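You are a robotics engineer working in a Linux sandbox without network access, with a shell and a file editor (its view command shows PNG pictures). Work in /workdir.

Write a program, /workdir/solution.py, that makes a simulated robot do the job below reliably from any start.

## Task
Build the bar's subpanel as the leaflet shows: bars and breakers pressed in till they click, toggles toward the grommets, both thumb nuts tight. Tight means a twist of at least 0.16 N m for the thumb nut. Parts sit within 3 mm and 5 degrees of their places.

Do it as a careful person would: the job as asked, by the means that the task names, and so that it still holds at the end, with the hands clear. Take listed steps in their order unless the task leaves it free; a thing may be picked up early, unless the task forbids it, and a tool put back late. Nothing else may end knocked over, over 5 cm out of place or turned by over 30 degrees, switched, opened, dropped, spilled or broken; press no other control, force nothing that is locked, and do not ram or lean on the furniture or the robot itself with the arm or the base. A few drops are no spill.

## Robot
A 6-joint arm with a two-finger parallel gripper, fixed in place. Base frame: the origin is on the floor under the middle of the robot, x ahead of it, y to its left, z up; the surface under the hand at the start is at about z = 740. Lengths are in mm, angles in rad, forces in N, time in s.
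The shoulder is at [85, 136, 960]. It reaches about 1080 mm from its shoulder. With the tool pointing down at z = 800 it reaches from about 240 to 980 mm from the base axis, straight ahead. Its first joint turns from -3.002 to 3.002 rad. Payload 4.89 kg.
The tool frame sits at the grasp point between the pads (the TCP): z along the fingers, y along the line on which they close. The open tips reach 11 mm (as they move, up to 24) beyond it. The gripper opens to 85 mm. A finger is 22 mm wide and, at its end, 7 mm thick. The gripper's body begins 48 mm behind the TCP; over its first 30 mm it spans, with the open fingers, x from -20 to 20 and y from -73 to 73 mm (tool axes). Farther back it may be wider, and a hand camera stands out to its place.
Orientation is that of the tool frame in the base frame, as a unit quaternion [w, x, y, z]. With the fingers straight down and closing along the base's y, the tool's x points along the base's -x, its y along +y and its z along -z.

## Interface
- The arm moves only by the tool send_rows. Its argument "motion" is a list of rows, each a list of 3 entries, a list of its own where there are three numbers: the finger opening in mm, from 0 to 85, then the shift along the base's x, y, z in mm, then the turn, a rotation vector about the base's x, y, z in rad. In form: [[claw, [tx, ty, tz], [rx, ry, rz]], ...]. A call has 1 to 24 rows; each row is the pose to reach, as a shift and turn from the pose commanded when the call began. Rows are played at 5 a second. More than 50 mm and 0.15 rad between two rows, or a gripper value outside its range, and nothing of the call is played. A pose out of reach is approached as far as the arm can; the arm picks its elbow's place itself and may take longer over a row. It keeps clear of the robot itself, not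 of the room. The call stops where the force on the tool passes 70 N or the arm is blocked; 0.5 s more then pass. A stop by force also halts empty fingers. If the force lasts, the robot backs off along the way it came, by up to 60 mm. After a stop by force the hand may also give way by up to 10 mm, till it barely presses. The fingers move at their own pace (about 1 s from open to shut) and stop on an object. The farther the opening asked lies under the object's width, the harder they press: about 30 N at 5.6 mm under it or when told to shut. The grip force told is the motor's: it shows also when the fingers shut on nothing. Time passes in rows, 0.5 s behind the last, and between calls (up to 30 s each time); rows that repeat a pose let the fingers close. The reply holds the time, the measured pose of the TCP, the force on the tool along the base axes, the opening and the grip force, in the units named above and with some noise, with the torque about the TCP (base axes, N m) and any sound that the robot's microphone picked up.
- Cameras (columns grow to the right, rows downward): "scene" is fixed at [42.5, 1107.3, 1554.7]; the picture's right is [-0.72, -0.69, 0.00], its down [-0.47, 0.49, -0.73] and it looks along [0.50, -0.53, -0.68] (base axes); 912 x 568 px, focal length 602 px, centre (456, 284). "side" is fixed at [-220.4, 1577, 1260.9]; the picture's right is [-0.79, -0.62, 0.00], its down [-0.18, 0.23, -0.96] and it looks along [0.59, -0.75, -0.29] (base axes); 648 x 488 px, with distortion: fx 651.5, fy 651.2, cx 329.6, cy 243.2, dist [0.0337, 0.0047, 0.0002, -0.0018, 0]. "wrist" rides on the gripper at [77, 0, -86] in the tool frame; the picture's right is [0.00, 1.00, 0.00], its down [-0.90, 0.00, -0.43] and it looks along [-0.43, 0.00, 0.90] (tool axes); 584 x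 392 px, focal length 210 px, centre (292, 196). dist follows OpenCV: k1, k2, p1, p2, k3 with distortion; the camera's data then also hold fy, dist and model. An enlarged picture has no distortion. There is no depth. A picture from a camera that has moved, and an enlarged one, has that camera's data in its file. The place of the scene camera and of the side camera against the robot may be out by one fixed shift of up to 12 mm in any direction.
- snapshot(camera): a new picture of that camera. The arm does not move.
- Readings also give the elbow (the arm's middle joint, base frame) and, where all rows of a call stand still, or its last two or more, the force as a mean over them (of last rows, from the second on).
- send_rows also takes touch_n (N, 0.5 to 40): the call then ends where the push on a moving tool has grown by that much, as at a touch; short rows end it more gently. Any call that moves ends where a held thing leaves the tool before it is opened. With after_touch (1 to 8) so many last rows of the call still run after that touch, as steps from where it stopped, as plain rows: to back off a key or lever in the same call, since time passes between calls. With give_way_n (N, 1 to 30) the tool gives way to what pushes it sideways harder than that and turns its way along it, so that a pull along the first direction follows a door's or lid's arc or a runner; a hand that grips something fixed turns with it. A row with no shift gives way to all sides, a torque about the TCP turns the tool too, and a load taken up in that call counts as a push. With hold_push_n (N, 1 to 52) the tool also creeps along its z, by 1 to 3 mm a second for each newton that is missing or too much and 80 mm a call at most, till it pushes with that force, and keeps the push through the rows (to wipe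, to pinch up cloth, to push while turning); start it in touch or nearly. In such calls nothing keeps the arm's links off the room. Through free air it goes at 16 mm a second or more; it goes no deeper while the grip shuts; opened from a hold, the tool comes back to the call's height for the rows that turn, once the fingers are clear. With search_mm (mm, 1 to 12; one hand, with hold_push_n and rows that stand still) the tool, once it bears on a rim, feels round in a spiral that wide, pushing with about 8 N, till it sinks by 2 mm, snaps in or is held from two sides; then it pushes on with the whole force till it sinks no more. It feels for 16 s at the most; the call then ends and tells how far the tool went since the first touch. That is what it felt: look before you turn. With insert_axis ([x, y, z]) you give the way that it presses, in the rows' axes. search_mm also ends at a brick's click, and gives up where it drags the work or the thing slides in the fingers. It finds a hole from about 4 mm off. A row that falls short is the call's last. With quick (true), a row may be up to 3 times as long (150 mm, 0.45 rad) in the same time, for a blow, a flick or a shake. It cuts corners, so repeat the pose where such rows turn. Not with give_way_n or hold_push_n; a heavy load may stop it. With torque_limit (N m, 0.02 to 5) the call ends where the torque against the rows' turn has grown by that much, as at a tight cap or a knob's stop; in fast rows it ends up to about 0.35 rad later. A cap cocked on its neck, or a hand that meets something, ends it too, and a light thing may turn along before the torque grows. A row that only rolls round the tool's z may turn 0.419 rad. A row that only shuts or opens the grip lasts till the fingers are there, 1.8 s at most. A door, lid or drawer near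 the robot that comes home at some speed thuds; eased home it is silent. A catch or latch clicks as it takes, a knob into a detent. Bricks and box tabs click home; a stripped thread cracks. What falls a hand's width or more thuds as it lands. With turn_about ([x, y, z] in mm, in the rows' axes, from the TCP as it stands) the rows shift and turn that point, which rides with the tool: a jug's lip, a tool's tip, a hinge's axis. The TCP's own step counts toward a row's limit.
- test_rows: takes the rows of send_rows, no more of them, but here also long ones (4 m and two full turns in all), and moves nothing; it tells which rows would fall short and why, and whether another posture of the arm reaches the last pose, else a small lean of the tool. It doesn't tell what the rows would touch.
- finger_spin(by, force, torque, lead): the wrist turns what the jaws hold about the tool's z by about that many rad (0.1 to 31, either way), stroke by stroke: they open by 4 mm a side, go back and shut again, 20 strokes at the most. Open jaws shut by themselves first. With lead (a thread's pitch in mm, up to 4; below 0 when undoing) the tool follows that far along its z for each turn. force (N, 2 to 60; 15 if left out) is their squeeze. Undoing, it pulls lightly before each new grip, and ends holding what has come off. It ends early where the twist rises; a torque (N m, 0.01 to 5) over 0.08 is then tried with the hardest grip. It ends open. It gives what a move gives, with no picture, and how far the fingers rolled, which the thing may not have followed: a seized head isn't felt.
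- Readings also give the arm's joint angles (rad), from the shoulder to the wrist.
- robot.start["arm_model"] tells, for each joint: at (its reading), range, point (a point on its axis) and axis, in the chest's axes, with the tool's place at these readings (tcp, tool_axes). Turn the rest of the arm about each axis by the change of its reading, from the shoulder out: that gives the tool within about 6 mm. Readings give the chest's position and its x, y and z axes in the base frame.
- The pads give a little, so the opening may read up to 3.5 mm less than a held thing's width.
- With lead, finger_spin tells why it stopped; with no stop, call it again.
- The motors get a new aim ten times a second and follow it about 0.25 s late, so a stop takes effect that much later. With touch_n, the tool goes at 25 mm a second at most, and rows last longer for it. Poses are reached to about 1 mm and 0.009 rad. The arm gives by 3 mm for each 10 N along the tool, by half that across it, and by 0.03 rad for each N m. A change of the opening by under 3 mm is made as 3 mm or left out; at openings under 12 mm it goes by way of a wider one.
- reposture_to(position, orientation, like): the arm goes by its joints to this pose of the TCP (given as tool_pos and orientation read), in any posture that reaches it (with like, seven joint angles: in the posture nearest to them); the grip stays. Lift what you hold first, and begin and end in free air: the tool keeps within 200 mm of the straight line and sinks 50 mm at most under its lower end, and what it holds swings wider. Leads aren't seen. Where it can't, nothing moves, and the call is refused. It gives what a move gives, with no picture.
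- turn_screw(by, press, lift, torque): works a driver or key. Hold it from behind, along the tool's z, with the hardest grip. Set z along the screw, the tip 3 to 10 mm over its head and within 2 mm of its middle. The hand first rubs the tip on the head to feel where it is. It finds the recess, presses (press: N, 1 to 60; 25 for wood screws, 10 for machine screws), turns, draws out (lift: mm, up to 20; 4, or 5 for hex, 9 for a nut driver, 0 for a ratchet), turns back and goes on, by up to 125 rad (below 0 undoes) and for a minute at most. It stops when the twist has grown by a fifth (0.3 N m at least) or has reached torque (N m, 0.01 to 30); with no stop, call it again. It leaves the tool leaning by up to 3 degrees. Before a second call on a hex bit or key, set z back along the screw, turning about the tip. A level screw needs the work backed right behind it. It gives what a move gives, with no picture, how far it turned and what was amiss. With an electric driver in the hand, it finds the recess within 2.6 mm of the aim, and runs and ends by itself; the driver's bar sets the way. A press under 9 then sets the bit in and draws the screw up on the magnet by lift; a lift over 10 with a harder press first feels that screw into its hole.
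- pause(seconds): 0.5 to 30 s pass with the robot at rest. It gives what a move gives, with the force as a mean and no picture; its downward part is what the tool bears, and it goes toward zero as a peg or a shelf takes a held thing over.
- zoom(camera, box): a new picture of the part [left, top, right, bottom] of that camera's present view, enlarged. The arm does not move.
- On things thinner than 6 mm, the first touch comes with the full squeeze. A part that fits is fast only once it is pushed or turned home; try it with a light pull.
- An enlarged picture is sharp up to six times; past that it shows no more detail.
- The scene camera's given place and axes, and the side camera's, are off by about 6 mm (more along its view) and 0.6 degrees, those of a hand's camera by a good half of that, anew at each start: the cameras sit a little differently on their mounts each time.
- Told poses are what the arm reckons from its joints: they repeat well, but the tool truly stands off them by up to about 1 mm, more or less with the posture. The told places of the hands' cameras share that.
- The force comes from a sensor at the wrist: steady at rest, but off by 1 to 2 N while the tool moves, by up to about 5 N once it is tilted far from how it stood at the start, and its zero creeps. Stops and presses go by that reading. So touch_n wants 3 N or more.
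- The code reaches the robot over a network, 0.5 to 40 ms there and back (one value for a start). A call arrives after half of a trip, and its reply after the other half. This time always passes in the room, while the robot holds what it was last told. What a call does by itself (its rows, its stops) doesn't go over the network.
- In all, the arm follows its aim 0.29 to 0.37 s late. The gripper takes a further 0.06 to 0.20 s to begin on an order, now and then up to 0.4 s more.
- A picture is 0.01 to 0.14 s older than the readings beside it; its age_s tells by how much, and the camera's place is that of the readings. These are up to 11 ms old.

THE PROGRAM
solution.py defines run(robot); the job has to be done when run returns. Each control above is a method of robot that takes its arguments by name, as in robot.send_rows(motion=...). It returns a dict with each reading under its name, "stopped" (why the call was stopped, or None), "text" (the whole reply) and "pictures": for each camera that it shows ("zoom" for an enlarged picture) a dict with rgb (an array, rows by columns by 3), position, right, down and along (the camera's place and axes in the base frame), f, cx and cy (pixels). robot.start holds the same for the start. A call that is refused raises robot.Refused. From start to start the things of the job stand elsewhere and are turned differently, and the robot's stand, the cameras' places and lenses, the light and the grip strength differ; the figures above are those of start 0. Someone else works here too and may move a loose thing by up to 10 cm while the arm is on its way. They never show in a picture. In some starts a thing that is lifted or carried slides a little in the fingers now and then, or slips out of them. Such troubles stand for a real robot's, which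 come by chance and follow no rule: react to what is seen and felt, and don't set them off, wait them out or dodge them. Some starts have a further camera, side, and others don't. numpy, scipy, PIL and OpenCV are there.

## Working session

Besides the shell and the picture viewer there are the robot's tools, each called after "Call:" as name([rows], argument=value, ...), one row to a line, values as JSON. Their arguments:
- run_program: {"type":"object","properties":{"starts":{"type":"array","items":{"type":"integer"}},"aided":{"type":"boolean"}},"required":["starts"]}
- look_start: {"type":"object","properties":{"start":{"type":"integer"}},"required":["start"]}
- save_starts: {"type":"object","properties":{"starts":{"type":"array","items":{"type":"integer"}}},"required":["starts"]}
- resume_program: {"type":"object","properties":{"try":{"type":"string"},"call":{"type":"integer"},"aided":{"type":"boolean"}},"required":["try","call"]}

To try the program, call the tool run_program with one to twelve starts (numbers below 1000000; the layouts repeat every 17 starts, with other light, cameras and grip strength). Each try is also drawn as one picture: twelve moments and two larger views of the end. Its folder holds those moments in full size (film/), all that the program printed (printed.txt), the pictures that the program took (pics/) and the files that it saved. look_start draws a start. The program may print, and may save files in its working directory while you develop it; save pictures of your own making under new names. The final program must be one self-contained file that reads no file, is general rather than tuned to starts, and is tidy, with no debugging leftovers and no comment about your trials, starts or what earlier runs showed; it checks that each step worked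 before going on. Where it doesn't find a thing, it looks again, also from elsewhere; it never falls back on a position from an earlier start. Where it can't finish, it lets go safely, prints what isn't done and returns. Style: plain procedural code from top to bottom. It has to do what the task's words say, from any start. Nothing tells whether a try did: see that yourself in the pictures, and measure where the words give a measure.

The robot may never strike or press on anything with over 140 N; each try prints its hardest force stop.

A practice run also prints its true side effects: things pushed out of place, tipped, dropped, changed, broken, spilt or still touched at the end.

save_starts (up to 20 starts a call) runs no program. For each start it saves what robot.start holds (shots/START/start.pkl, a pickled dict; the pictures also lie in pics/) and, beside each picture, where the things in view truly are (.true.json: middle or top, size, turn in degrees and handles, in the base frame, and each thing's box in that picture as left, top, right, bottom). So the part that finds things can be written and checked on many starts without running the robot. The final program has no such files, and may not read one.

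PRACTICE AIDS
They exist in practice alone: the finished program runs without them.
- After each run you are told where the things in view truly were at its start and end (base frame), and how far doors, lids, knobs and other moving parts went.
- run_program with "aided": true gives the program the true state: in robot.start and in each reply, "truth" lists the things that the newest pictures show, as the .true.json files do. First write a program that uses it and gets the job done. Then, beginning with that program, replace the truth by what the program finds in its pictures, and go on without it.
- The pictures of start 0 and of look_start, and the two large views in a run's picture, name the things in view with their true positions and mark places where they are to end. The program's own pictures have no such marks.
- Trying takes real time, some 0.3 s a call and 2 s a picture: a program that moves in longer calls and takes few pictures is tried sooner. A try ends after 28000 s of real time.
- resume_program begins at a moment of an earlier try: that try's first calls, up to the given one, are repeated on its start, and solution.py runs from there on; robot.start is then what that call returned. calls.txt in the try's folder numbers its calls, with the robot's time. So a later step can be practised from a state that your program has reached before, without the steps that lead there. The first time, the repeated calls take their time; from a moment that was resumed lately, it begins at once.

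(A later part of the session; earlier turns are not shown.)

```bash
cd /workdir; cat src/0_head.py src/a_geom.py src/b_shapes.py
```

```text
"""Builds the bar's subpanel: bars, breakers, grommets, cover and thumb nuts, in the leaflet's order.

Every thing is a small model of blocks and rods that is fitted to the hand camera's pictures.
Parts that lie on their side are first stood up on a free spot of the bench. Each part is then
taken from above, measured in the hand, put in its place and checked there.
Lengths are in mm, forces in N; a pose is a 4 x 4 matrix in the robot's base frame.
"""
from types import SimpleNamespace

import cv2
import numpy as np
from scipy import ndimage
from scipy.spatial.transform import Rotation

S = SimpleNamespace()
UP = np.array([0.0, 0.0, 1.0])


class Trouble(Exception):
    """A step did not work out as planned."""
# ---------------------------------------------------------------- frames


def rot(axis, degrees):
    return Rotation.from_euler(axis, degrees, degrees=True).as_matrix()


def frame(R=None, p=(0, 0, 0)):
    T = np.eye(4)
    if R is not None:
        T[:3, :3] = R
    T[:3, 3] = p
    return T


def inv(T):
    return frame(T[:3, :3].T, -T[:3, :3].T @ T[:3, 3])


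def apply(T, points):
    return np.asarray(points, float) @ T[:3, :3].T + T[:3, 3]


def shifted(T, by):
    return frame(T[:3, :3], T[:3, 3] + by)


def nudged(T, step):
    """T moved in its own axes by a shift and a rotation vector."""
    return T @ frame(Rotation.from_rotvec(step[3:]).as_matrix(), step[:3])


def turn_of(R):
    return Rotation.from_matrix(R[:3, :3]).as_rotvec()


def angle_between(A, B):
    return np.degrees(np.linalg.norm(turn_of(A[:3, :3].T @ B[:3, :3])))


def unit(v):
    return v / (np.linalg.norm(v, axis=-1, keepdims=True) + 1e-12)


def heading(v):
    return np.degrees(np.arctan2(v[1], v[0]))
# ---------------------------------------------------------------- the things of the job

NOTHING, BLACK, GREY, RED, BLUE, YELLOW, WHITE, ORANGE, BRASS, METAL, COPPER, DIM = range(12)
BRIGHTNESS = np.array([0.85, 0.2, 0.6, 0.5, 0.45, 0.75, 0.95, 0.5, 0.8, 0.9, 0.75, 0.35])


def block(x, y, z, paint):
    """A row of centre, half sizes, round axis (-1 for none) and paint. A single number spans -n to n."""
    spans = np.array([(-s, s) if np.isscalar(s) else s for s in (x, y, z)], float)
    return [*spans.mean(1), *np.abs(spans[:, 1] - spans[:, 0]) / 2, -1, paint]


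def rod(centre, radius, half_length, axis, paint):
    return [*centre, *np.where(np.arange(3) == axis, half_length, radius), axis, paint]


def enclosure_solids():
    """x runs to the right and y to the back, seen from the wall with the grommet notches."""
    solids = [block(115, (77.1, 80), (0, 55), GREY), block(113, 78, (0, 3), DIM),
              block(37.7, (-80, -77.1), (0, 55), GREY), block(115, (-80, -77.1), (0, 29), GREY),
              block(91.5, 38, (0, 10.7), BLACK), block(88.2, (9.8, 30.2), (0, 11.6), COPPER)]
    for s in (-1, 1):
        solids += [block((s * 112.1, s * 115), 80, (0, 55), GREY),
                   block((s * 62.4, s * 115), (-80, -77.1), (0, 55), GREY),
                   block((s * 95.2, s * 113), 8.9, (0, 54.8), GREY),
                   block((s * 115, s * 137), 10, (0, 3), GREY),
                   block((s * 20.2, s * 79.9), (52.6, 67.6), (0, 33.1), BLACK),
                   block(91.5, (s * 38, s * 40.5), (0, 18), BLACK),
                   rod((s * 102, 0, 60), 3, 9.6, 2, METAL)]
        solids += [rod((s * 50 + k * 19, 60.1, 32), 2, 10.4, 2, BLACK) for k in (-1, 1)]
    return solids + [block((k * 25.4 - 1, k * 25.4 + 1), (13.1, 26.9), (0, 22.9), COPPER) for k in range(-3, 4)]


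def breaker_solids(half, toggle, cap):
    """The toggle is toward -y, the slot for the stab under +y."""
    return [block(half, 35.85, (0, 42.3), BLACK), block(half - 0.1, 21.7, (41, 58.2), cap),
            block(toggle, (-16.7, -9.3), (57, 68.2), BLACK),
            rod((0, -28, 7.6), 2.2, half + 0.1, 0, METAL), rod((0, 28, 33.7), 2.2, half + 0.1, 0, METAL)]


def bar_solids():
    return ([block(26.8, 6.6, (0, 14.2), METAL)]
            + [rod((k * 9, 0, 6.5), 2.1, 6.65, 1, BLACK) for k in (-1, 0, 1)]
            + [rod((k * 9, 0, 13), 3.4, 3.6, 2, METAL) for k in (-1, 0, 1)]
            + [block((k * 9 - 0.5, k * 9 + 0.5), 3, (15, 16.65), BLACK) for k in (-1, 0, 1)]
            + [rod((k * 19, 0, 7.1), 2.5, 7.15, 2, BLACK) for k in (-1, 1)])


def grommet_solids():
    return [block(15.6, (2.3, 7.9), (0, 29), ORANGE), block(15.6, (-7.9, -2.3), (0, 29), ORANGE),
            block(11.2, 2.4, (3.4, 29), ORANGE), rod((0, 0, 15.3), 8, 7.95, 1, BLACK)]


def nut_solids():
    return [rod((0, 0, 11), 8.9, 11, 2, BRASS), rod((0, 0, 27.5), 12, 5.5, 2, BRASS),
            rod((0, 0, 16.5), 3.2, 16.55, 2, BLACK)]


def cover_solids():
    solids = []
    for s in (-1, 1):
        solids += [block(21.2, (s * 50.6, s * 57.4), (2, 20.5), BLACK), block(114.8, (s * 23.2, s * 79.9), (0, 3), GREY),
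                   block((s * 89.7, s * 114.8), 23.2, (0, 3), GREY), rod((s * 102, 0, 1.5), 3.8, 1.55, 2, BLACK)]
    return solids


def resting(solids, R):
    """The pose in which the solids, turned by R, rest on the level z = 0 with their middle over the origin."""
    solids = np.array(solids, float)
    down = np.abs(R[2]) * solids[:, 3:6]
    drop = down.sum(1)
    for m in np.flatnonzero(solids[:, 6] >= 0):
        along = down[m, int(solids[m, 6])]
        drop[m] = along + np.sqrt(max(0, (down[m] ** 2).sum() - along ** 2))
    middle = R @ ((solids[:, :3] - solids[:, 3:6]).min(0) + (solids[:, :3] + solids[:, 3:6]).max(0)) / 2
    return frame(R, [-middle[0], -middle[1], -(solids[:, :3] @ R[2] - drop).min()])


def grip(axis, x, y, z, floor=None, fits=False, liking=0):
    """Two opposite faces of a block, across the axis. The pads stay above floor; fits marks a grip for the assembly."""
    shape = np.array(block(x, y, z, NOTHING))
    return dict(axis=axis, centre=shape[:3], half=shape[3:6], width=2 * shape[3 + axis], floor=floor, fits=fits, liking=liking)


def kind_of(solids, mark, usual, unusual=(), grips=(), alike=1, **assembly):
    """A kind of thing: its solids, the ways in which it can rest, its grips and the number of turns that look alike.

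    The mark gives it away: a paint (NOTHING for dark dots), the paint around it, its height and its width.
    For the assembly: at hover above its place it is above all its neighbours, at entry it is still free, and
    below seat it has found its way in. It is pushed in the grip with push; the finger tips may press on its spot.
    """
    solids = np.array(solids, float)
    low, high = (solids[:, :3] - solids[:, 3:6]).min(0), (solids[:, :3] + solids[:, 3:6]).max(0)
    return dict(solids=solids, mark=mark, middle=(low + high) / 2, radius=np.linalg.norm(high - low) / 2,
                usual=[resting(solids, R) for R in usual], unusual=[resting(solids, R) for R in unusual],
                grips=grips, alike=alike, looks={}, grasps={}, **assembly)


def breaker_kind(half, toggle, cap):
    return kind_of(breaker_solids(half, toggle, cap), (BLACK, WHITE, 45, 35) if cap == WHITE else (cap, BLACK, 25, 18),
                   [rot("y", 90), rot("y", -90), np.eye(3)], [rot("x", 90), rot("x", -90)],
                   [grip(1, half, 21.7, (42.3, 58.2), 43.3, True), grip(1, half, 35.85, (0, 42.3), liking=0.2),
                    grip(2, half, (-2, 20), (0, 58.2)), grip(0, half, 30, (10, 55))],
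                   hover=78, entry=16, seat=4, push=34, spot=(0, 8, 58.2), clicks=True)


KINDS = {
    "enclosure": kind_of(enclosure_solids(), None, [np.eye(3)]),
    "red breaker": breaker_kind(12, 5.5, RED),
    "blue breaker": breaker_kind(12, 5.5, BLUE),
    "yellow breaker": breaker_kind(12, 5.5, YELLOW),
    "grommet": kind_of(grommet_solids(), (ORANGE, ORANGE, 20, 14), [np.eye(3), rot("x", 90)], [rot("y", 90), rot("x", 180)],
                       [grip(1, 12, 7.9, (9, 29), 9, True), grip(0, 15.6, 7.9, (0, 29)), grip(2, 12, 7.9, (0, 29)),
                        grip(1, 15.6, 7.9, (0, 29))],
                       alike=2, hover=45, entry=34, seat=3, push=8, spot=(0, 0, 29), clicks=False),
    "cover": kind_of(cover_solids(), (YELLOW, GREY, 15, 14), [np.eye(3)], [],
                     [grip(axis, 21.2, (s * 50.6, s * 57.4), (3, 20.5), 4.5, True, axis) for axis in (1, 0) for s in (-1, 1)],
                     alike=2, hover=40, entry=28, seat=3, push=2, spot=None, clicks=False),
    "main breaker": breaker_kind(24.8, 19, WHITE),
    "thumb nut": kind_of(nut_solids(), (BRASS, BRASS, 15, 16), [rot("x", 82.2), np.eye(3)], [rot("x", 180)],
                         [grip(0, 12, 1, (22, 33), 23.5, True), grip(0, 12, 1, (22, 33)),
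                          grip(0, 8.9, 1, (2, 20), liking=-0.3), grip(2, 8, 8, (0, 33), liking=-0.3)],
                         alike=12, hover=35, entry=17, seat=9.3, push=2, spot=None, clicks=False),
    "bar": kind_of(bar_solids(), (NOTHING, METAL, 13, 24), [rot("x", 90), np.eye(3)], [rot("x", 180), rot("y", 90)],
                   [grip(0, 26.8, 6.6, (0, 14.2), 2, True), grip(0, 26.8, 6.6, (0, 14.2)), grip(1, 12, 6.6, (0, 14.2)),
                    grip(2, 12, 6.6, (0, 16.6))],
                   alike=2, hover=42, entry=14, seat=5, push=10, spot=(0, 0, 16.6), clicks=True),
}
KINDS["cover"]["usual"].insert(0, shifted(KINDS["cover"]["usual"][0], 12 * UP))  # on its wooden rest

# The leaflet's steps: each part with its place in the enclosure. The silver bar goes left, the brass one right.
STEPS = [
    ("bar", (-50, 60.1, 33.1)), ("bar", (50, 60.1, 33.1)),
    ("main breaker", (-63.5, 0, 11.6)),
    ("red breaker", (-25.4, 0, 11.6)), ("blue breaker", (0, 0, 11.6)), ("yellow breaker", (25.4, 0, 11.6)),
    ("blue breaker", (50.8, 0, 11.6)), ("red breaker", (76.2, 0, 11.6)),
    ("grommet", (-50, -78.55, 26.2)), ("grommet", (50, -78.55, 26.2)),
    ("cover", (0, 0, 55)),
    ("thumb nut", (-102, 0, 58)), ("thumb nut", (102, 0, 58)),
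]
```

```bash
cd /workdir; cat src/c_edges.py src/d_boxes.py src/e_search.py
```

```text
# ---------------------------------------------------------------- fitting shapes to pictures


def cast(solids, eye, rays):
    """The first hit of each ray: its distance, the solid's number (-1 for none) and the normal."""
    origin = eye - solids[:, :3]
    half, round_axis = solids[:, 3:6], solids[:, 6].astype(int)
    rays = np.where(np.abs(rays) < 1e-9, 1e-9, rays)
    mid, span = -origin / rays[:, None], half / np.abs(rays[:, None])
    near, far = mid - span, mid + span
    for m in np.flatnonzero(round_axis >= 0):
        cross = [k for k in range(3) if k != round_axis[m]]
        o, d = origin[m, cross], rays[:, cross]
        a, b = (d * d).sum(1), d @ o
        disc = b * b - a * (o @ o - half[m, cross[0]] ** 2)
        root = np.sqrt(np.maximum(disc, 0))
        near[:, m, cross] = np.where(disc > 0, (-b - root) / a, 1e9)[:, None]
        far[:, m, cross] = ((-b + root) / a)[:, None]
    enter = near.max(2)
    enter[(enter > far.min(2)) | (enter < 0)] = 1e9
    which = enter.argmin(1)
    rows = np.arange(len(rays))
    depth, face = enter[rows, which], near[rows, which].argmax(1)
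    normal = np.zeros_like(rays)
    normal[rows, face] = -np.sign(rays[rows, face])
    curved = (round_axis[which] >= 0) & (face != round_axis[which]) & (depth < 1e9)
    radial = origin[which[curved]] + rays[curved] * depth[curved, None]
    radial[np.arange(len(radial)), round_axis[which[curved]]] = 0
    normal[curved] = unit(radial)
    return depth, np.where(depth < 1e9, which, -1), normal


def outline(solids, eye, step):
    """Points along the solids' edges and round sides, with their directions and solids."""
    points, tangents, owners = [], [], []
    axes = np.eye(3)
    for m, solid in enumerate(solids):
        centre, half, round_axis = solid[:3], solid[3:6], int(solid[6])
        local = eye - centre
        for k in range(3) if round_axis < 0 else [round_axis]:
            i, j = (k + 1) % 3, (k + 2) % 3
            if round_axis < 0:
                offsets = [a * half[i] * axes[i] + b * half[j] * axes[j] for a in (-1, 1) for b in (-1, 1)
                           if a * local[i] > half[i] or b * local[j] > half[j]]
            else:
                toward = np.arctan2(local[j], local[i])
                spread = np.arccos(min(1, half[i] / (np.hypot(local[i], local[j]) + 1e-9)))
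                offsets = [half[i] * (np.cos(a) * axes[i] + np.sin(a) * axes[j])
                           for a in (toward - spread, toward + spread)]
                a = np.linspace(0, 2 * np.pi, max(8, int(6.3 * half[i] / step)), endpoint=False)[:, None] + 0.2
                for end in (-1, 1) if half[k] > 0.3 else (np.sign(local[k]),):
                    points.append(centre + end * half[k] * axes[k] + half[i] * (np.cos(a) * axes[i] + np.sin(a) * axes[j]))
                    tangents.append(np.cos(a) * axes[j] - np.sin(a) * axes[i])
                    owners += [m] * len(a)
            if half[k] < 2.1:
                continue
            count = max(1, int(2 * (half[k] - 1) / step))
            run = ((np.arange(count) + 0.5) / count * 2 - 1)[:, None] * (half[k] - 1) * axes[k]
            for offset in offsets:
                points.append(centre + offset + run)
                tangents.append(np.tile(axes[k], (count, 1)))
                owners += [m] * count
    return np.vstack(points), np.vstack(tangents), np.array(owners)


def seen_edges(solids, eye, up, step):
    """The edge points that show from eye, with the step in brightness expected across each."""
    points, tangents, owners = outline(solids, eye, step)
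    reach = np.linalg.norm(points - eye, axis=1)
    across = unit(np.cross(points - eye, tangents))
    sides = [cast(solids, eye, unit(points + s * 0.35 * across - eye)) for s in (-1, 1)]
    (d0, m0, n0), (d1, m1, n1) = sides
    paint = [np.where(m < 0, NOTHING, solids[m, 7]).astype(int) for m in (m0, m1)]
    differs = (paint[0] != paint[1]) | ((n0 * n1).sum(1) < 0.7) | (np.abs(d0 - d1) > 4)
    keep = differs & (np.minimum(d0, d1) > reach - np.where(solids[owners, 6] < 0, 2.5, 4)) & ((m0 == owners) | (m1 == owners))
    shade = [BRIGHTNESS[p] * np.where(p == NOTHING, 1, 0.6 + 0.4 * (n @ up)) for p, n in zip(paint, (n0, n1))]
    return points[keep], tangents[keep], owners[keep], (shade[1] - shade[0])[keep], (np.maximum(d0, d1) > 1e8)[keep]


def project(view, points):
    local = apply(inv(view["pose"]), points)
    return local[..., :2] / np.maximum(local[..., 2:], 1e-3) * view["f"] + view["centre"]


def sample(image, pixels):
    flat = pixels.reshape(-1, pixels.shape[-2], 2).astype(np.float32)
    values = cv2.remap(image, flat, None, cv2.INTER_LINEAR, borderMode=cv2.BORDER_REPLICATE)
    return values.reshape(pixels.shape[:-1] + image.shape[2:])


def in_picture(view, pixels, margin=3):
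    height, width = view["tone"].shape[:2]
    return ((pixels > margin) & (pixels < [width - 1 - margin, height - 1 - margin])).all(-1)


def match_edges(view, points, tangents, contrast, window):
    """Looks across each edge point, window mm to either side, for the picture's edge.

    Gives the edge's pixel, its normal, its strength, the pixels per mm there, and whether all is burnt out to white.
    """
    pixels = project(view, points)
    along = unit(project(view, points + 0.5 * tangents) - pixels)
    normal = np.stack([-along[:, 1], along[:, 0]], 1)
    scale = view["f"] / np.maximum(apply(inv(view["pose"]), points)[:, 2], 1)
    count = int(np.clip(2 * window * np.median(scale), 4, 90))
    steps = np.arange(-count - 2, count + 3) * 0.5
    line = pixels[:, None] + steps[:, None] * normal[:, None]
    profile = sum(sample(view["tone"], line + s * along[:, None]) for s in (-1.5, 0, 1.5)) / 3
    slope = profile[:, 2:] - profile[:, :-2]
    grey = slope.mean(2)
    strength = np.sqrt(grey ** 2 + 2 * ((slope - grey[..., None]) ** 2).mean(2))
    against = (np.abs(contrast) > 0.15)[:, None] & (grey * contrast[:, None] < 0)
    strength = strength * np.where(against, 0.3, 1)
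    inner = strength[:, 1:-1]
    peaks = np.where((inner >= strength[:, :-2]) & (inner >= strength[:, 2:]), inner, 0)
    best = (np.sqrt(peaks) * np.exp(-0.6 * (steps[2:-2] / steps[-3]) ** 2)).argmax(1)
    rows = np.arange(len(points))
    a, b, c = (strength[rows, best + k] for k in range(3))
    offset = steps[2:-2][best] + 0.25 * np.clip((a - c) / np.minimum(a - 2 * b + c, -1e-6), -1, 1)
    burnt = profile.min((1, 2)) > 0.98
    return pixels + offset[:, None] * normal, normal, peaks[rows, best] * in_picture(view, pixels), scale, burnt
# ---------------------------------------------------------------- room taken by things and by the hand

NO_BOXES = np.zeros((0, 15))
CAMERA = (77, 0, -86)


def boxes_of(solids, T):
    """Rows of centre, half sizes and the nine entries of the axes, for solids at pose T."""
    solids = np.asarray(solids, float)
    return np.hstack([apply(T, solids[:, :3]), solids[:, 3:6], np.tile(T[:3, :3].ravel(), (len(solids), 1))])


def tip_reach(gap):
    """How far the finger tips stand beyond the TCP at this opening."""
    return np.sqrt(57.5 ** 2 - (gap / 2 - 5.7) ** 2) - 33.3


def hand_boxes(gap):
    """The gripper in tool axes; the first two boxes are the pads."""
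    tip, inner = tip_reach(gap), gap / 2
    boxes = [boxes_of([block(11, (s * inner, s * (inner + 7.5)), (tip - 37.5, tip), BLACK) for s in (-1, 1)], frame())]
    swing = np.arctan2(tip + 33.3, inner - 5.7) - np.radians(57.4)
    crank = np.array([30.6 + 31.8 * np.cos(swing), -83.5 + 31.8 * np.sin(swing)])
    joint, heel = np.array([inner + 7.5, tip - 44.5]), np.array([inner + 25.5, tip - 51])
    links = [((13.2, -77.5), joint, 19.5, 5), (crank, heel, 13.5, 6), ((30.6, -83.5), crank, 9, 7),
             (joint, heel, 9, 6), (joint + (4, 0), (inner + 7.5, tip - 19), 7.5, 3.5)]
    for s in (-1, 1):
        for a, b, width, thick in links:
            a, b = np.array([0, s * a[0], a[1]]), np.array([0, s * b[0], b[1]])
            T = frame(rot("x", heading((b - a)[1:])), (a + b) / 2)
            boxes.append(boxes_of([block(width, np.linalg.norm(b - a) / 2 + thick, thick, BLACK)], T))
    boxes.append(boxes_of([block(20, 22, (-80, -48), BLACK), block(31, 38, (-110, -66), BLACK),
                           block((-60, -30), 19, (-120, -72), BLACK), block((30, 80), 10, (-124, -100), BLACK)], frame()))
    boxes.append(boxes_of([block(21, 21, (-26, -1), BLACK)], frame(rot("y", -25.5), CAMERA)))
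    return np.vstack(boxes)


def placed(boxes, poses):
    """The boxes carried along to each of the poses."""
    R = poses[..., None, :3, :3]
    centres = (R @ boxes[:, :3, None])[..., 0] + poses[..., None, :3, 3]
    axes = (R @ boxes[:, 6:].reshape(-1, 3, 3)).reshape(centres.shape[:-1] + (9,))
    return np.concatenate([centres, np.broadcast_to(boxes[:, 3:6], centres.shape), axes], -1)


def in_box_axes(points, boxes):
    axes = boxes[:, 6:].reshape(-1, 3, 3)
    local = points @ axes.transpose(1, 0, 2).reshape(3, -1)
    return local.reshape(points.shape[:-1] + (len(boxes), 3)) - np.einsum("mi,mij->mj", boxes[:, :3], axes)


def point_gaps(points, boxes):
    """Distance from each point to each box, below zero inside it."""
    outside = np.abs(in_box_axes(points, boxes)) - boxes[:, 3:6]
    return np.sqrt((np.maximum(outside, 0) ** 2).sum(-1)) + np.minimum(outside.max(-1), 0)


def room_around(points, boxes):
    """Distance from each point to the nearest box."""
    return np.concatenate([point_gaps(some, boxes).min(1) for some in np.array_split(points, 1 + len(points) // 1000)])


def box_gaps(first, second):
    """The widest gap that any separating plane leaves between the boxes of each pair."""
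    A, B = (b[:, 6:].reshape(-1, 3, 3).transpose(0, 2, 1) for b in (first, second))
    crossed = np.cross(A[:, :, None], B[:, None]).reshape(-1, 9, 3)
    axes = unit(np.concatenate([A, B, np.where((np.abs(crossed) < 1e-3).all(-1, keepdims=True), A[:, :1], crossed)], 1))
    spread = sum(np.abs(axes @ M.transpose(0, 2, 1)) @ b[:, 3:6, None] for M, b in ((A, first), (B, second)))
    return (np.abs(axes @ (second[:, :3] - first[:, :3])[:, :, None]) - spread).max((1, 2))


def hidden(view, points, boxes):
    """Whether one of the boxes, or the hand, is between the camera and each point."""
    boxes = np.vstack([boxes, view["hand"]])
    eye = in_box_axes(view["pose"][:3, 3], boxes)
    rays = in_box_axes(points, boxes) - eye
    rays = np.where(np.abs(rays) < 1e-9, 1e-9, rays)
    mid, span = -eye / rays, boxes[:, 3:6] / np.abs(rays)
    enter = (mid - span).max(-1)
    return ((enter < (mid + span).min(-1)) & (enter > 0) & (enter < 0.995)).any(-1)


def grown(boxes, by):
    return np.hstack([boxes[:, :3], boxes[:, 3:6] + by, boxes[:, 6:]])


def least_gaps(poses, shapes, boxes, limit):
    """At each pose, the least distance (up to limit) from the shapes that it carries to the boxes."""
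    if len(poses) > 60:
        return np.concatenate([least_gaps(some, shapes, boxes, limit) for some in np.array_split(poses, 1 + len(poses) // 60)])
    moved = placed(shapes, poses)
    span = np.linalg.norm(shapes[:, 3:6], axis=1)
    boxes = boxes[(point_gaps(poses[:, :3, 3], boxes) < (np.linalg.norm(shapes[:, :3], axis=1) + span).max() + limit).any(0)]
    least = np.full(len(poses), float(limit))
    k, m, n = np.nonzero(point_gaps(moved[..., :3], boxes) - span[:, None] < limit)
    if len(k):
        np.minimum.at(least, k, box_gaps(moved[k, m], boxes[n]))
    return least


def lowest(boxes):
    return boxes[..., 2] - (np.abs(boxes[..., 12:]) * boxes[..., 3:6]).sum(-1)


def middle_of(thing):
    return apply(thing["pose"], KINDS[thing["kind"]]["middle"])


def thing_boxes(things):
    return np.vstack([NO_BOXES] + [boxes_of(KINDS[t["kind"]]["solids"], t["pose"]) for t in things if t["pose"] is not None])
# ---------------------------------------------------------------- exact poses from edges


def edge_terms(view, kind, T, window, blockers):
    """The kind's visible edge points at pose T, each with the picture's edge next to it; those in glare count little."""
    eye = apply(inv(T), view["pose"][:3, 3])
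    points, tangents, _, contrast, _ = seen_edges(kind["solids"], eye, T[2, :3], np.clip(kind["radius"] / 22, 1.2, 5))
    world = apply(T, points)
    keep = in_picture(view, project(view, world))
    keep[keep] = ~hidden(view, world[keep], blockers)
    if keep.sum() < 6:
        return None
    *found, burnt = match_edges(view, world[keep], tangents[keep] @ T[:3, :3].T, contrast[keep], window)
    telling = ~burnt | (np.arange(len(burnt)) % 4 == 0)
    return (*(column[telling] for column in (points[keep], *found)), keep.mean())


def edge_errors(view, T, terms):
    points, pixels, normal, _, scale, _ = terms
    return ((project(view, apply(T, points)) - pixels) * normal).sum(1) / scale


def edge_weights(terms, errors, window):
    return np.minimum(terms[3] / 0.04, 1) / (1 + (errors / (0.3 * window)) ** 2) ** 2


def fit(views, name, T, windows, freedom, blockers=NO_BOXES, axes=np.eye(3)):
    """Moves the pose T till the kind's edges lie on those in the views.

    freedom tells how far T may be out along (mm) and about (degrees) the given axes.
    Gives the pose, the share of the visible edges that were found, and the share that is visible.
    """
    kind = KINDS[name]
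    pivot = frame(axes, apply(T, kind["middle"]))
    in_pivot = inv(pivot) @ T
    prior = np.diag(1 / (np.array(freedom, float) * np.repeat([1, np.pi / 180], 3) + 1e-6) ** 2)
    state, quality, visible = np.zeros(6), 0.0, 0.0
    for window in windows:
        T = nudged(pivot, state) @ in_pivot
        seen = [(v, terms) for v in views for terms in [edge_terms(v, kind, T, window, blockers)] if terms]
        if not seen:
            return T, 0.0, 0.0
        trials = [nudged(pivot, state + d) @ in_pivot for d in np.vstack([np.zeros(6), 1e-4 * np.eye(6)])]
        errors, *moved = [np.concatenate([edge_errors(v, P, terms) for v, terms in seen]) for P in trials]
        J = (np.array(moved) - errors).T / 1e-4
        terms = [np.concatenate([t[k] for _, t in seen]) for k in range(5)]
        step = np.zeros(6)
        for _ in range(6):
            weights = edge_weights(terms, errors + J @ step, window) / max(0.7, window) ** 2
            step = -np.linalg.solve(J.T @ (J * weights[:, None]) + prior, J.T @ (weights * errors) + prior @ state)
        state = state + step
        near = np.abs(errors + J @ step) < 0.45 + 0.5 / terms[4]
        quality, visible = np.mean(near * np.minimum(terms[3] / 0.03, 1)), max(t[5] for _, t in seen)
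    return nudged(pivot, state) @ in_pivot, quality, visible


# ---------------------------------------------------------------- finding things in pictures


def ramp(values, zero, one):
    return np.clip((values - zero) / (one - zero), 0, 1)


def paint_maps(view):
    """For each paint, how well each pixel suits it (0 to 255); the bright bench top serves as white."""
    if "paints" not in view:
        rgb = cv2.GaussianBlur(view["rgb"].astype(np.float32), (0, 0), 0.7)
        small = rgb[::4, ::4].reshape(-1, 3)
        pale = small[small.min(1) >= np.percentile(small.min(1), 85)]
        hue, saturation, value = cv2.split(cv2.cvtColor(rgb / np.median(pale, 0).astype(np.float32), cv2.COLOR_RGB2HSV))
        vivid = ramp(saturation, 0.3, 0.5) * ramp(value * saturation, 0.08, 0.16)

        def tint(centre, width):
            return vivid * ramp(np.abs((hue - centre + 180) % 360 - 180), width + 8, width)

        maps = np.zeros((12,) + hue.shape, np.float32)
        maps[BLACK] = (1 - vivid) * ramp(value, 0.58, 0.38)
        maps[DIM] = (1 - vivid) * ramp(value, 0.8, 0.6)
        maps[GREY] = np.maximum((1 - vivid) * ramp(value, 0.15, 0.35) * ramp(value, 1.0, 0.85), 0.7 * ramp(rgb.min(2), 225, 245))
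        maps[WHITE] = (1 - vivid) * ramp(value, 0.4, 0.7)
        maps[METAL] = np.maximum((1 - vivid) * ramp(value, 0.25, 0.45), tint(47, 12))
        maps[RED], maps[ORANGE], maps[YELLOW] = tint(356, 9), tint(21, 9), tint(50, 9)
        maps[BLUE] = tint(218, 12) * ramp(saturation, 0.45, 0.6)
        maps[BRASS] = np.maximum(tint(47, 12), 0.5 * ramp(value, 1.02, 1.12))
        maps[COPPER] = np.maximum(tint(28, 20), ramp(value, 0.9, 1.05))
        view["paints"] = (255 * maps).astype(np.uint8)
    return view["paints"]


def painted(view, paint, pixels):
    return sample(paint_maps(view)[paint], pixels) * in_picture(view, pixels) / np.float32(255)


def feature_maps(view, shrink):
    """The paint maps and six maps of edges by direction, at 1 / shrink of the picture's size."""
    if shrink not in view:
        def reduced(image):
            return cv2.resize(image, None, fx=1 / shrink, fy=1 / shrink, interpolation=cv2.INTER_AREA)

        tone = reduced(view["tone"])
        gx, gy = (cv2.Sobel(tone, cv2.CV_32F, k, 1 - k, scale=0.25) for k in (1, 0))
        edges = []
        for a in np.radians(np.arange(0, 180, 30)):
            across = np.abs(gx * np.cos(a) + gy * np.sin(a)).max(2)
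            along = np.abs(gy * np.cos(a) - gx * np.sin(a)).max(2)
            edge = np.maximum(across - along, 0).astype(np.float32)
            edges.append(cv2.GaussianBlur(255 * edge / (edge + 0.05), (0, 0), 0.7).astype(np.uint8))
        view[shrink] = np.stack([reduced(m) for m in paint_maps(view)] + edges)
    return view[shrink]


def appearance(kind, eye):
    """Sample points on the kind as seen from about eye: points, tangents, paints (0 on edges),
    groups (the paint, or 12 for points around it that should not have it) and each group's share in the score."""
    offset = eye - kind["middle"]
    key = (*np.round(unit(offset) * 5).astype(int), int(round(2 * np.log2(np.linalg.norm(offset)))))
    if key not in kind["looks"]:
        solids, radius = kind["solids"], kind["radius"]
        toward = unit(np.array(key[:3]) + [0.011, 0.007, 0.003])
        eye = kind["middle"] + toward * 2 ** (key[3] / 2)
        edges, tangents, owners, _, outer = seen_edges(solids, eye, toward, radius / 7)
        edges, tangents, owners, outer = (a[::1 + len(edges) // 130] for a in (edges, tangents, owners, outer))
        across = unit(np.cross(toward, [0.6, 0.8, 0]))
        grid = np.stack(np.meshgrid(*[np.linspace(-radius, radius, 36)] * 2), -1).reshape(-1, 2)
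        rays = unit(kind["middle"] + grid @ [across, np.cross(toward, across)] - eye)
        depth, which, _ = cast(solids, eye, rays)
        paints = np.where(which < 0, NOTHING, solids[which, 7]).astype(int)
        groups = [(edges, tangents, np.zeros(len(edges), int), np.zeros(len(edges), int))]
        for paint in np.unique(paints[paints > 0]):
            chosen = np.flatnonzero(paints == paint)
            chosen = chosen[np.linspace(0, len(chosen) - 1, min(len(chosen), 24)).astype(int)]
            groups.append((eye + rays[chosen] * depth[chosen, None], rays[chosen], paints[chosen], paints[chosen]))
        shares = np.sqrt(np.bincount(paints, minlength=12))
        shares[0] = 0
        shares = 0.5 * shares / shares.sum()
        shares[0] = 0.5
        outer &= ~np.isin(solids[owners, 7], (WHITE, METAL, GREY))
        side = unit(np.cross(edges - eye, tangents))[outer]
        inward = cast(solids, eye, unit(edges[outer] + 0.5 * side - eye))[1] >= 0
        around = edges[outer] + np.where(inward, -1, 1)[:, None] * side * (1.5 + radius / 15)
        groups.append((around, side, solids[owners[outer], 7].astype(int), np.full(len(around), 12)))
        kind["looks"][key] = [np.concatenate(column) for column in zip(*groups)] + [shares]
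    return kind["looks"][key]


def likeness(view, name, poses, shifts, step, blockers=NO_BOXES):
    """How well the kind suits the picture at each pose, moved by each of the shifts (about step apart)."""
    kind = KINDS[name]
    middle = apply(poses[0], kind["middle"])
    scale = view["f"] / max(30, apply(inv(view["pose"]), middle)[2])
    shrink = float(np.clip(2 ** (np.round(2 * np.log2(scale * step * 0.6)) / 2), 1, 16))
    maps = feature_maps(view, shrink)
    height, width = maps.shape[1:]
    slide = np.rint((project(view, middle + shifts) - project(view, middle)) / shrink).astype(np.int32)
    scores = np.zeros((len(poses), len(shifts)))
    for k, T in enumerate(poses):
        points, tangents, paints, groups, shares = appearance(kind, apply(inv(T), view["pose"][:3, 3]))
        world = apply(T, points)
        pixels = project(view, world)
        along = project(view, world + tangents @ T[:3, :3].T) - pixels
        layer = np.where(paints > 0, paints, 12 + np.rint(np.arctan2(along[:, 0], -along[:, 1]) / np.pi * 6).astype(int) % 6)
        shown = in_picture(view, pixels, 0)
        if len(blockers):
            shown &= ~hidden(view, world, blockers)
        at = np.rint((pixels[shown] + 0.5) / shrink - 0.5).astype(np.int32)
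        u, v = (np.clip(at[:, None, i] + slide[:, i], 0, size - 1) for i, size in enumerate((width, height)))
        member = (groups[shown] == np.arange(13)[:, None]).astype(np.float32)
        unseen = 0.1 * np.bincount(groups, minlength=13)[:, None] + 0.01
        means = (member @ maps[layer[shown, None], v, u] / 255 + 0.15 * unseen) / (member.sum(1, keepdims=True) + unseen)
        scores[k] = np.exp(shares @ np.log(means[:12] + 0.03)) * (1 - 0.5 * means[12])
    return scores


def on_level(view, pixels, z):
    rays = np.concatenate([(pixels - view["centre"]) / view["f"], np.ones(pixels.shape[:-1] + (1,))], -1) @ view["pose"][:3, :3].T
    return view["pose"][:3, 3] + rays * (z - view["pose"][2, 3]) / np.minimum(rays[..., 2:], -0.05)


def square(reach, step):
    line = np.arange(-round(reach / step), round(reach / step) + 1) * step
    return np.stack(np.meshgrid(line, line, [0.0]), -1).reshape(-1, 3)


def search(views, name, spot, reach, rests, step=None, blockers=NO_BOXES):
    """Tries the kind in each way of resting and at each turn within reach of a spot; gives (score, pose), best first."""
    kind = KINDS[name]
    step = step or np.clip(kind["radius"] / 13, 2, 9)
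    shifts = square(reach, step)
    count = int(np.clip(np.pi * kind["radius"] / step, 18, 72))
    found = []
    for rest in rests:
        turns = np.arange(0, 360 / (kind["alike"] if abs(rest[2, 2]) > 0.99 else 1), 360 / count)
        poses = [frame(rot("z", a), spot) @ rest for a in turns]
        scores = np.mean([likeness(v, name, poses, shifts, step, blockers) for v in views], 0)
        best = scores.max(1)
        peaks = np.flatnonzero((best >= np.roll(best, 1)) & (best >= np.roll(best, -1)))
        found += [(best[k], shifted(poses[k], shifts[scores[k].argmax()])) for k in peaks[np.argsort(-best[peaks])][:2]]
    return sorted(found, key=lambda f: -f[0])


def likely_spots(view, name, ground, blockers):
    """The places on a grid of bench points where the picture shows the paints that give the kind away."""
    kind = KINDS[name]
    inner, outer, height, width = kind["mark"]
    step = np.linalg.norm(ground[0, 1] - ground[0, 0])
    pixels = project(view, ground + height * UP)
    if inner == NOTHING:
        tone = sample(view["tone"], pixels).mean(2)
        ring = [ndimage.shift(tone, 4 / step * np.array([np.cos(a), np.sin(a)]), order=1, mode="nearest")
                for a in np.radians(np.arange(0, 360, 45))]
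        core = ramp(np.min(ring, 0) - tone, 0.02, 0.15) * 8 * in_picture(view, pixels)
    else:
        core = painted(view, inner, pixels)
    around = (2.4 if outer == WHITE else 1.2) * kind["radius"]
    score = ndimage.uniform_filter(core, int(width / step) | 1)
    score *= ndimage.uniform_filter(painted(view, outer, pixels), int(around / step) | 1) ** (1 + (outer != WHITE)) + 0.01
    score = ndimage.gaussian_filter(score, 0.2 * width / step)
    peaks = (score == ndimage.maximum_filter(score, int(min(kind["radius"], 40) / step) | 1)) & (score > 0.005)
    peaks[peaks] = ~hidden(view, ground[peaks] + height * UP, blockers)
    return list(zip(score[peaks], ground[peaks]))


def polish(views, name, T, step, blockers):
    """The best pose on a finer grid of shifts and turns around T."""
    kind = KINDS[name]
    middle, shifts = apply(T, kind["middle"]), square(3 * step, step)
    turns = np.arange(-3, 4) * np.degrees(1.3 * step / kind["radius"])
    poses = [frame(rot("z", a), middle) @ shifted(T, -middle) for a in turns]
    scores = np.mean([likeness(v, name, poses, shifts, step, blockers) for v in views], 0)
    k, m = np.unravel_index(scores.argmax(), scores.shape)
    return shifted(poses[k], shifts[m])


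def refine(views, name, T, blockers=NO_BOXES, height=1.5, tilt=0.5):
    """From a rough resting pose to an exact one; gives the pose and how well it suits the views (0 to 1)."""
    step = np.clip(KINDS[name]["radius"] / 30, 1, 2.5)
    T = polish(views, name, T, step, blockers)
    tilt = max(tilt, 4 * (name == "thumb nut"))
    T, edges, visible = fit(views, name, T, [2.5 * step, 1.5 * step, 1.2], (5, 5, height, tilt, tilt, 8), blockers)
    if name == "thumb nut" and abs(T[2, 2]) < 0.97:
        level = unit(np.cross(UP, T[:3, 2]))
        T = frame(np.column_stack([level, np.cross(T[:3, 2], level), T[:3, 2]]), T[:3, 3])
    colours = np.mean([likeness(v, name, [T], np.zeros((1, 3)), step, blockers) for v in views])
    return T, np.sqrt(edges * colours) * min(1, visible / 0.5)
```

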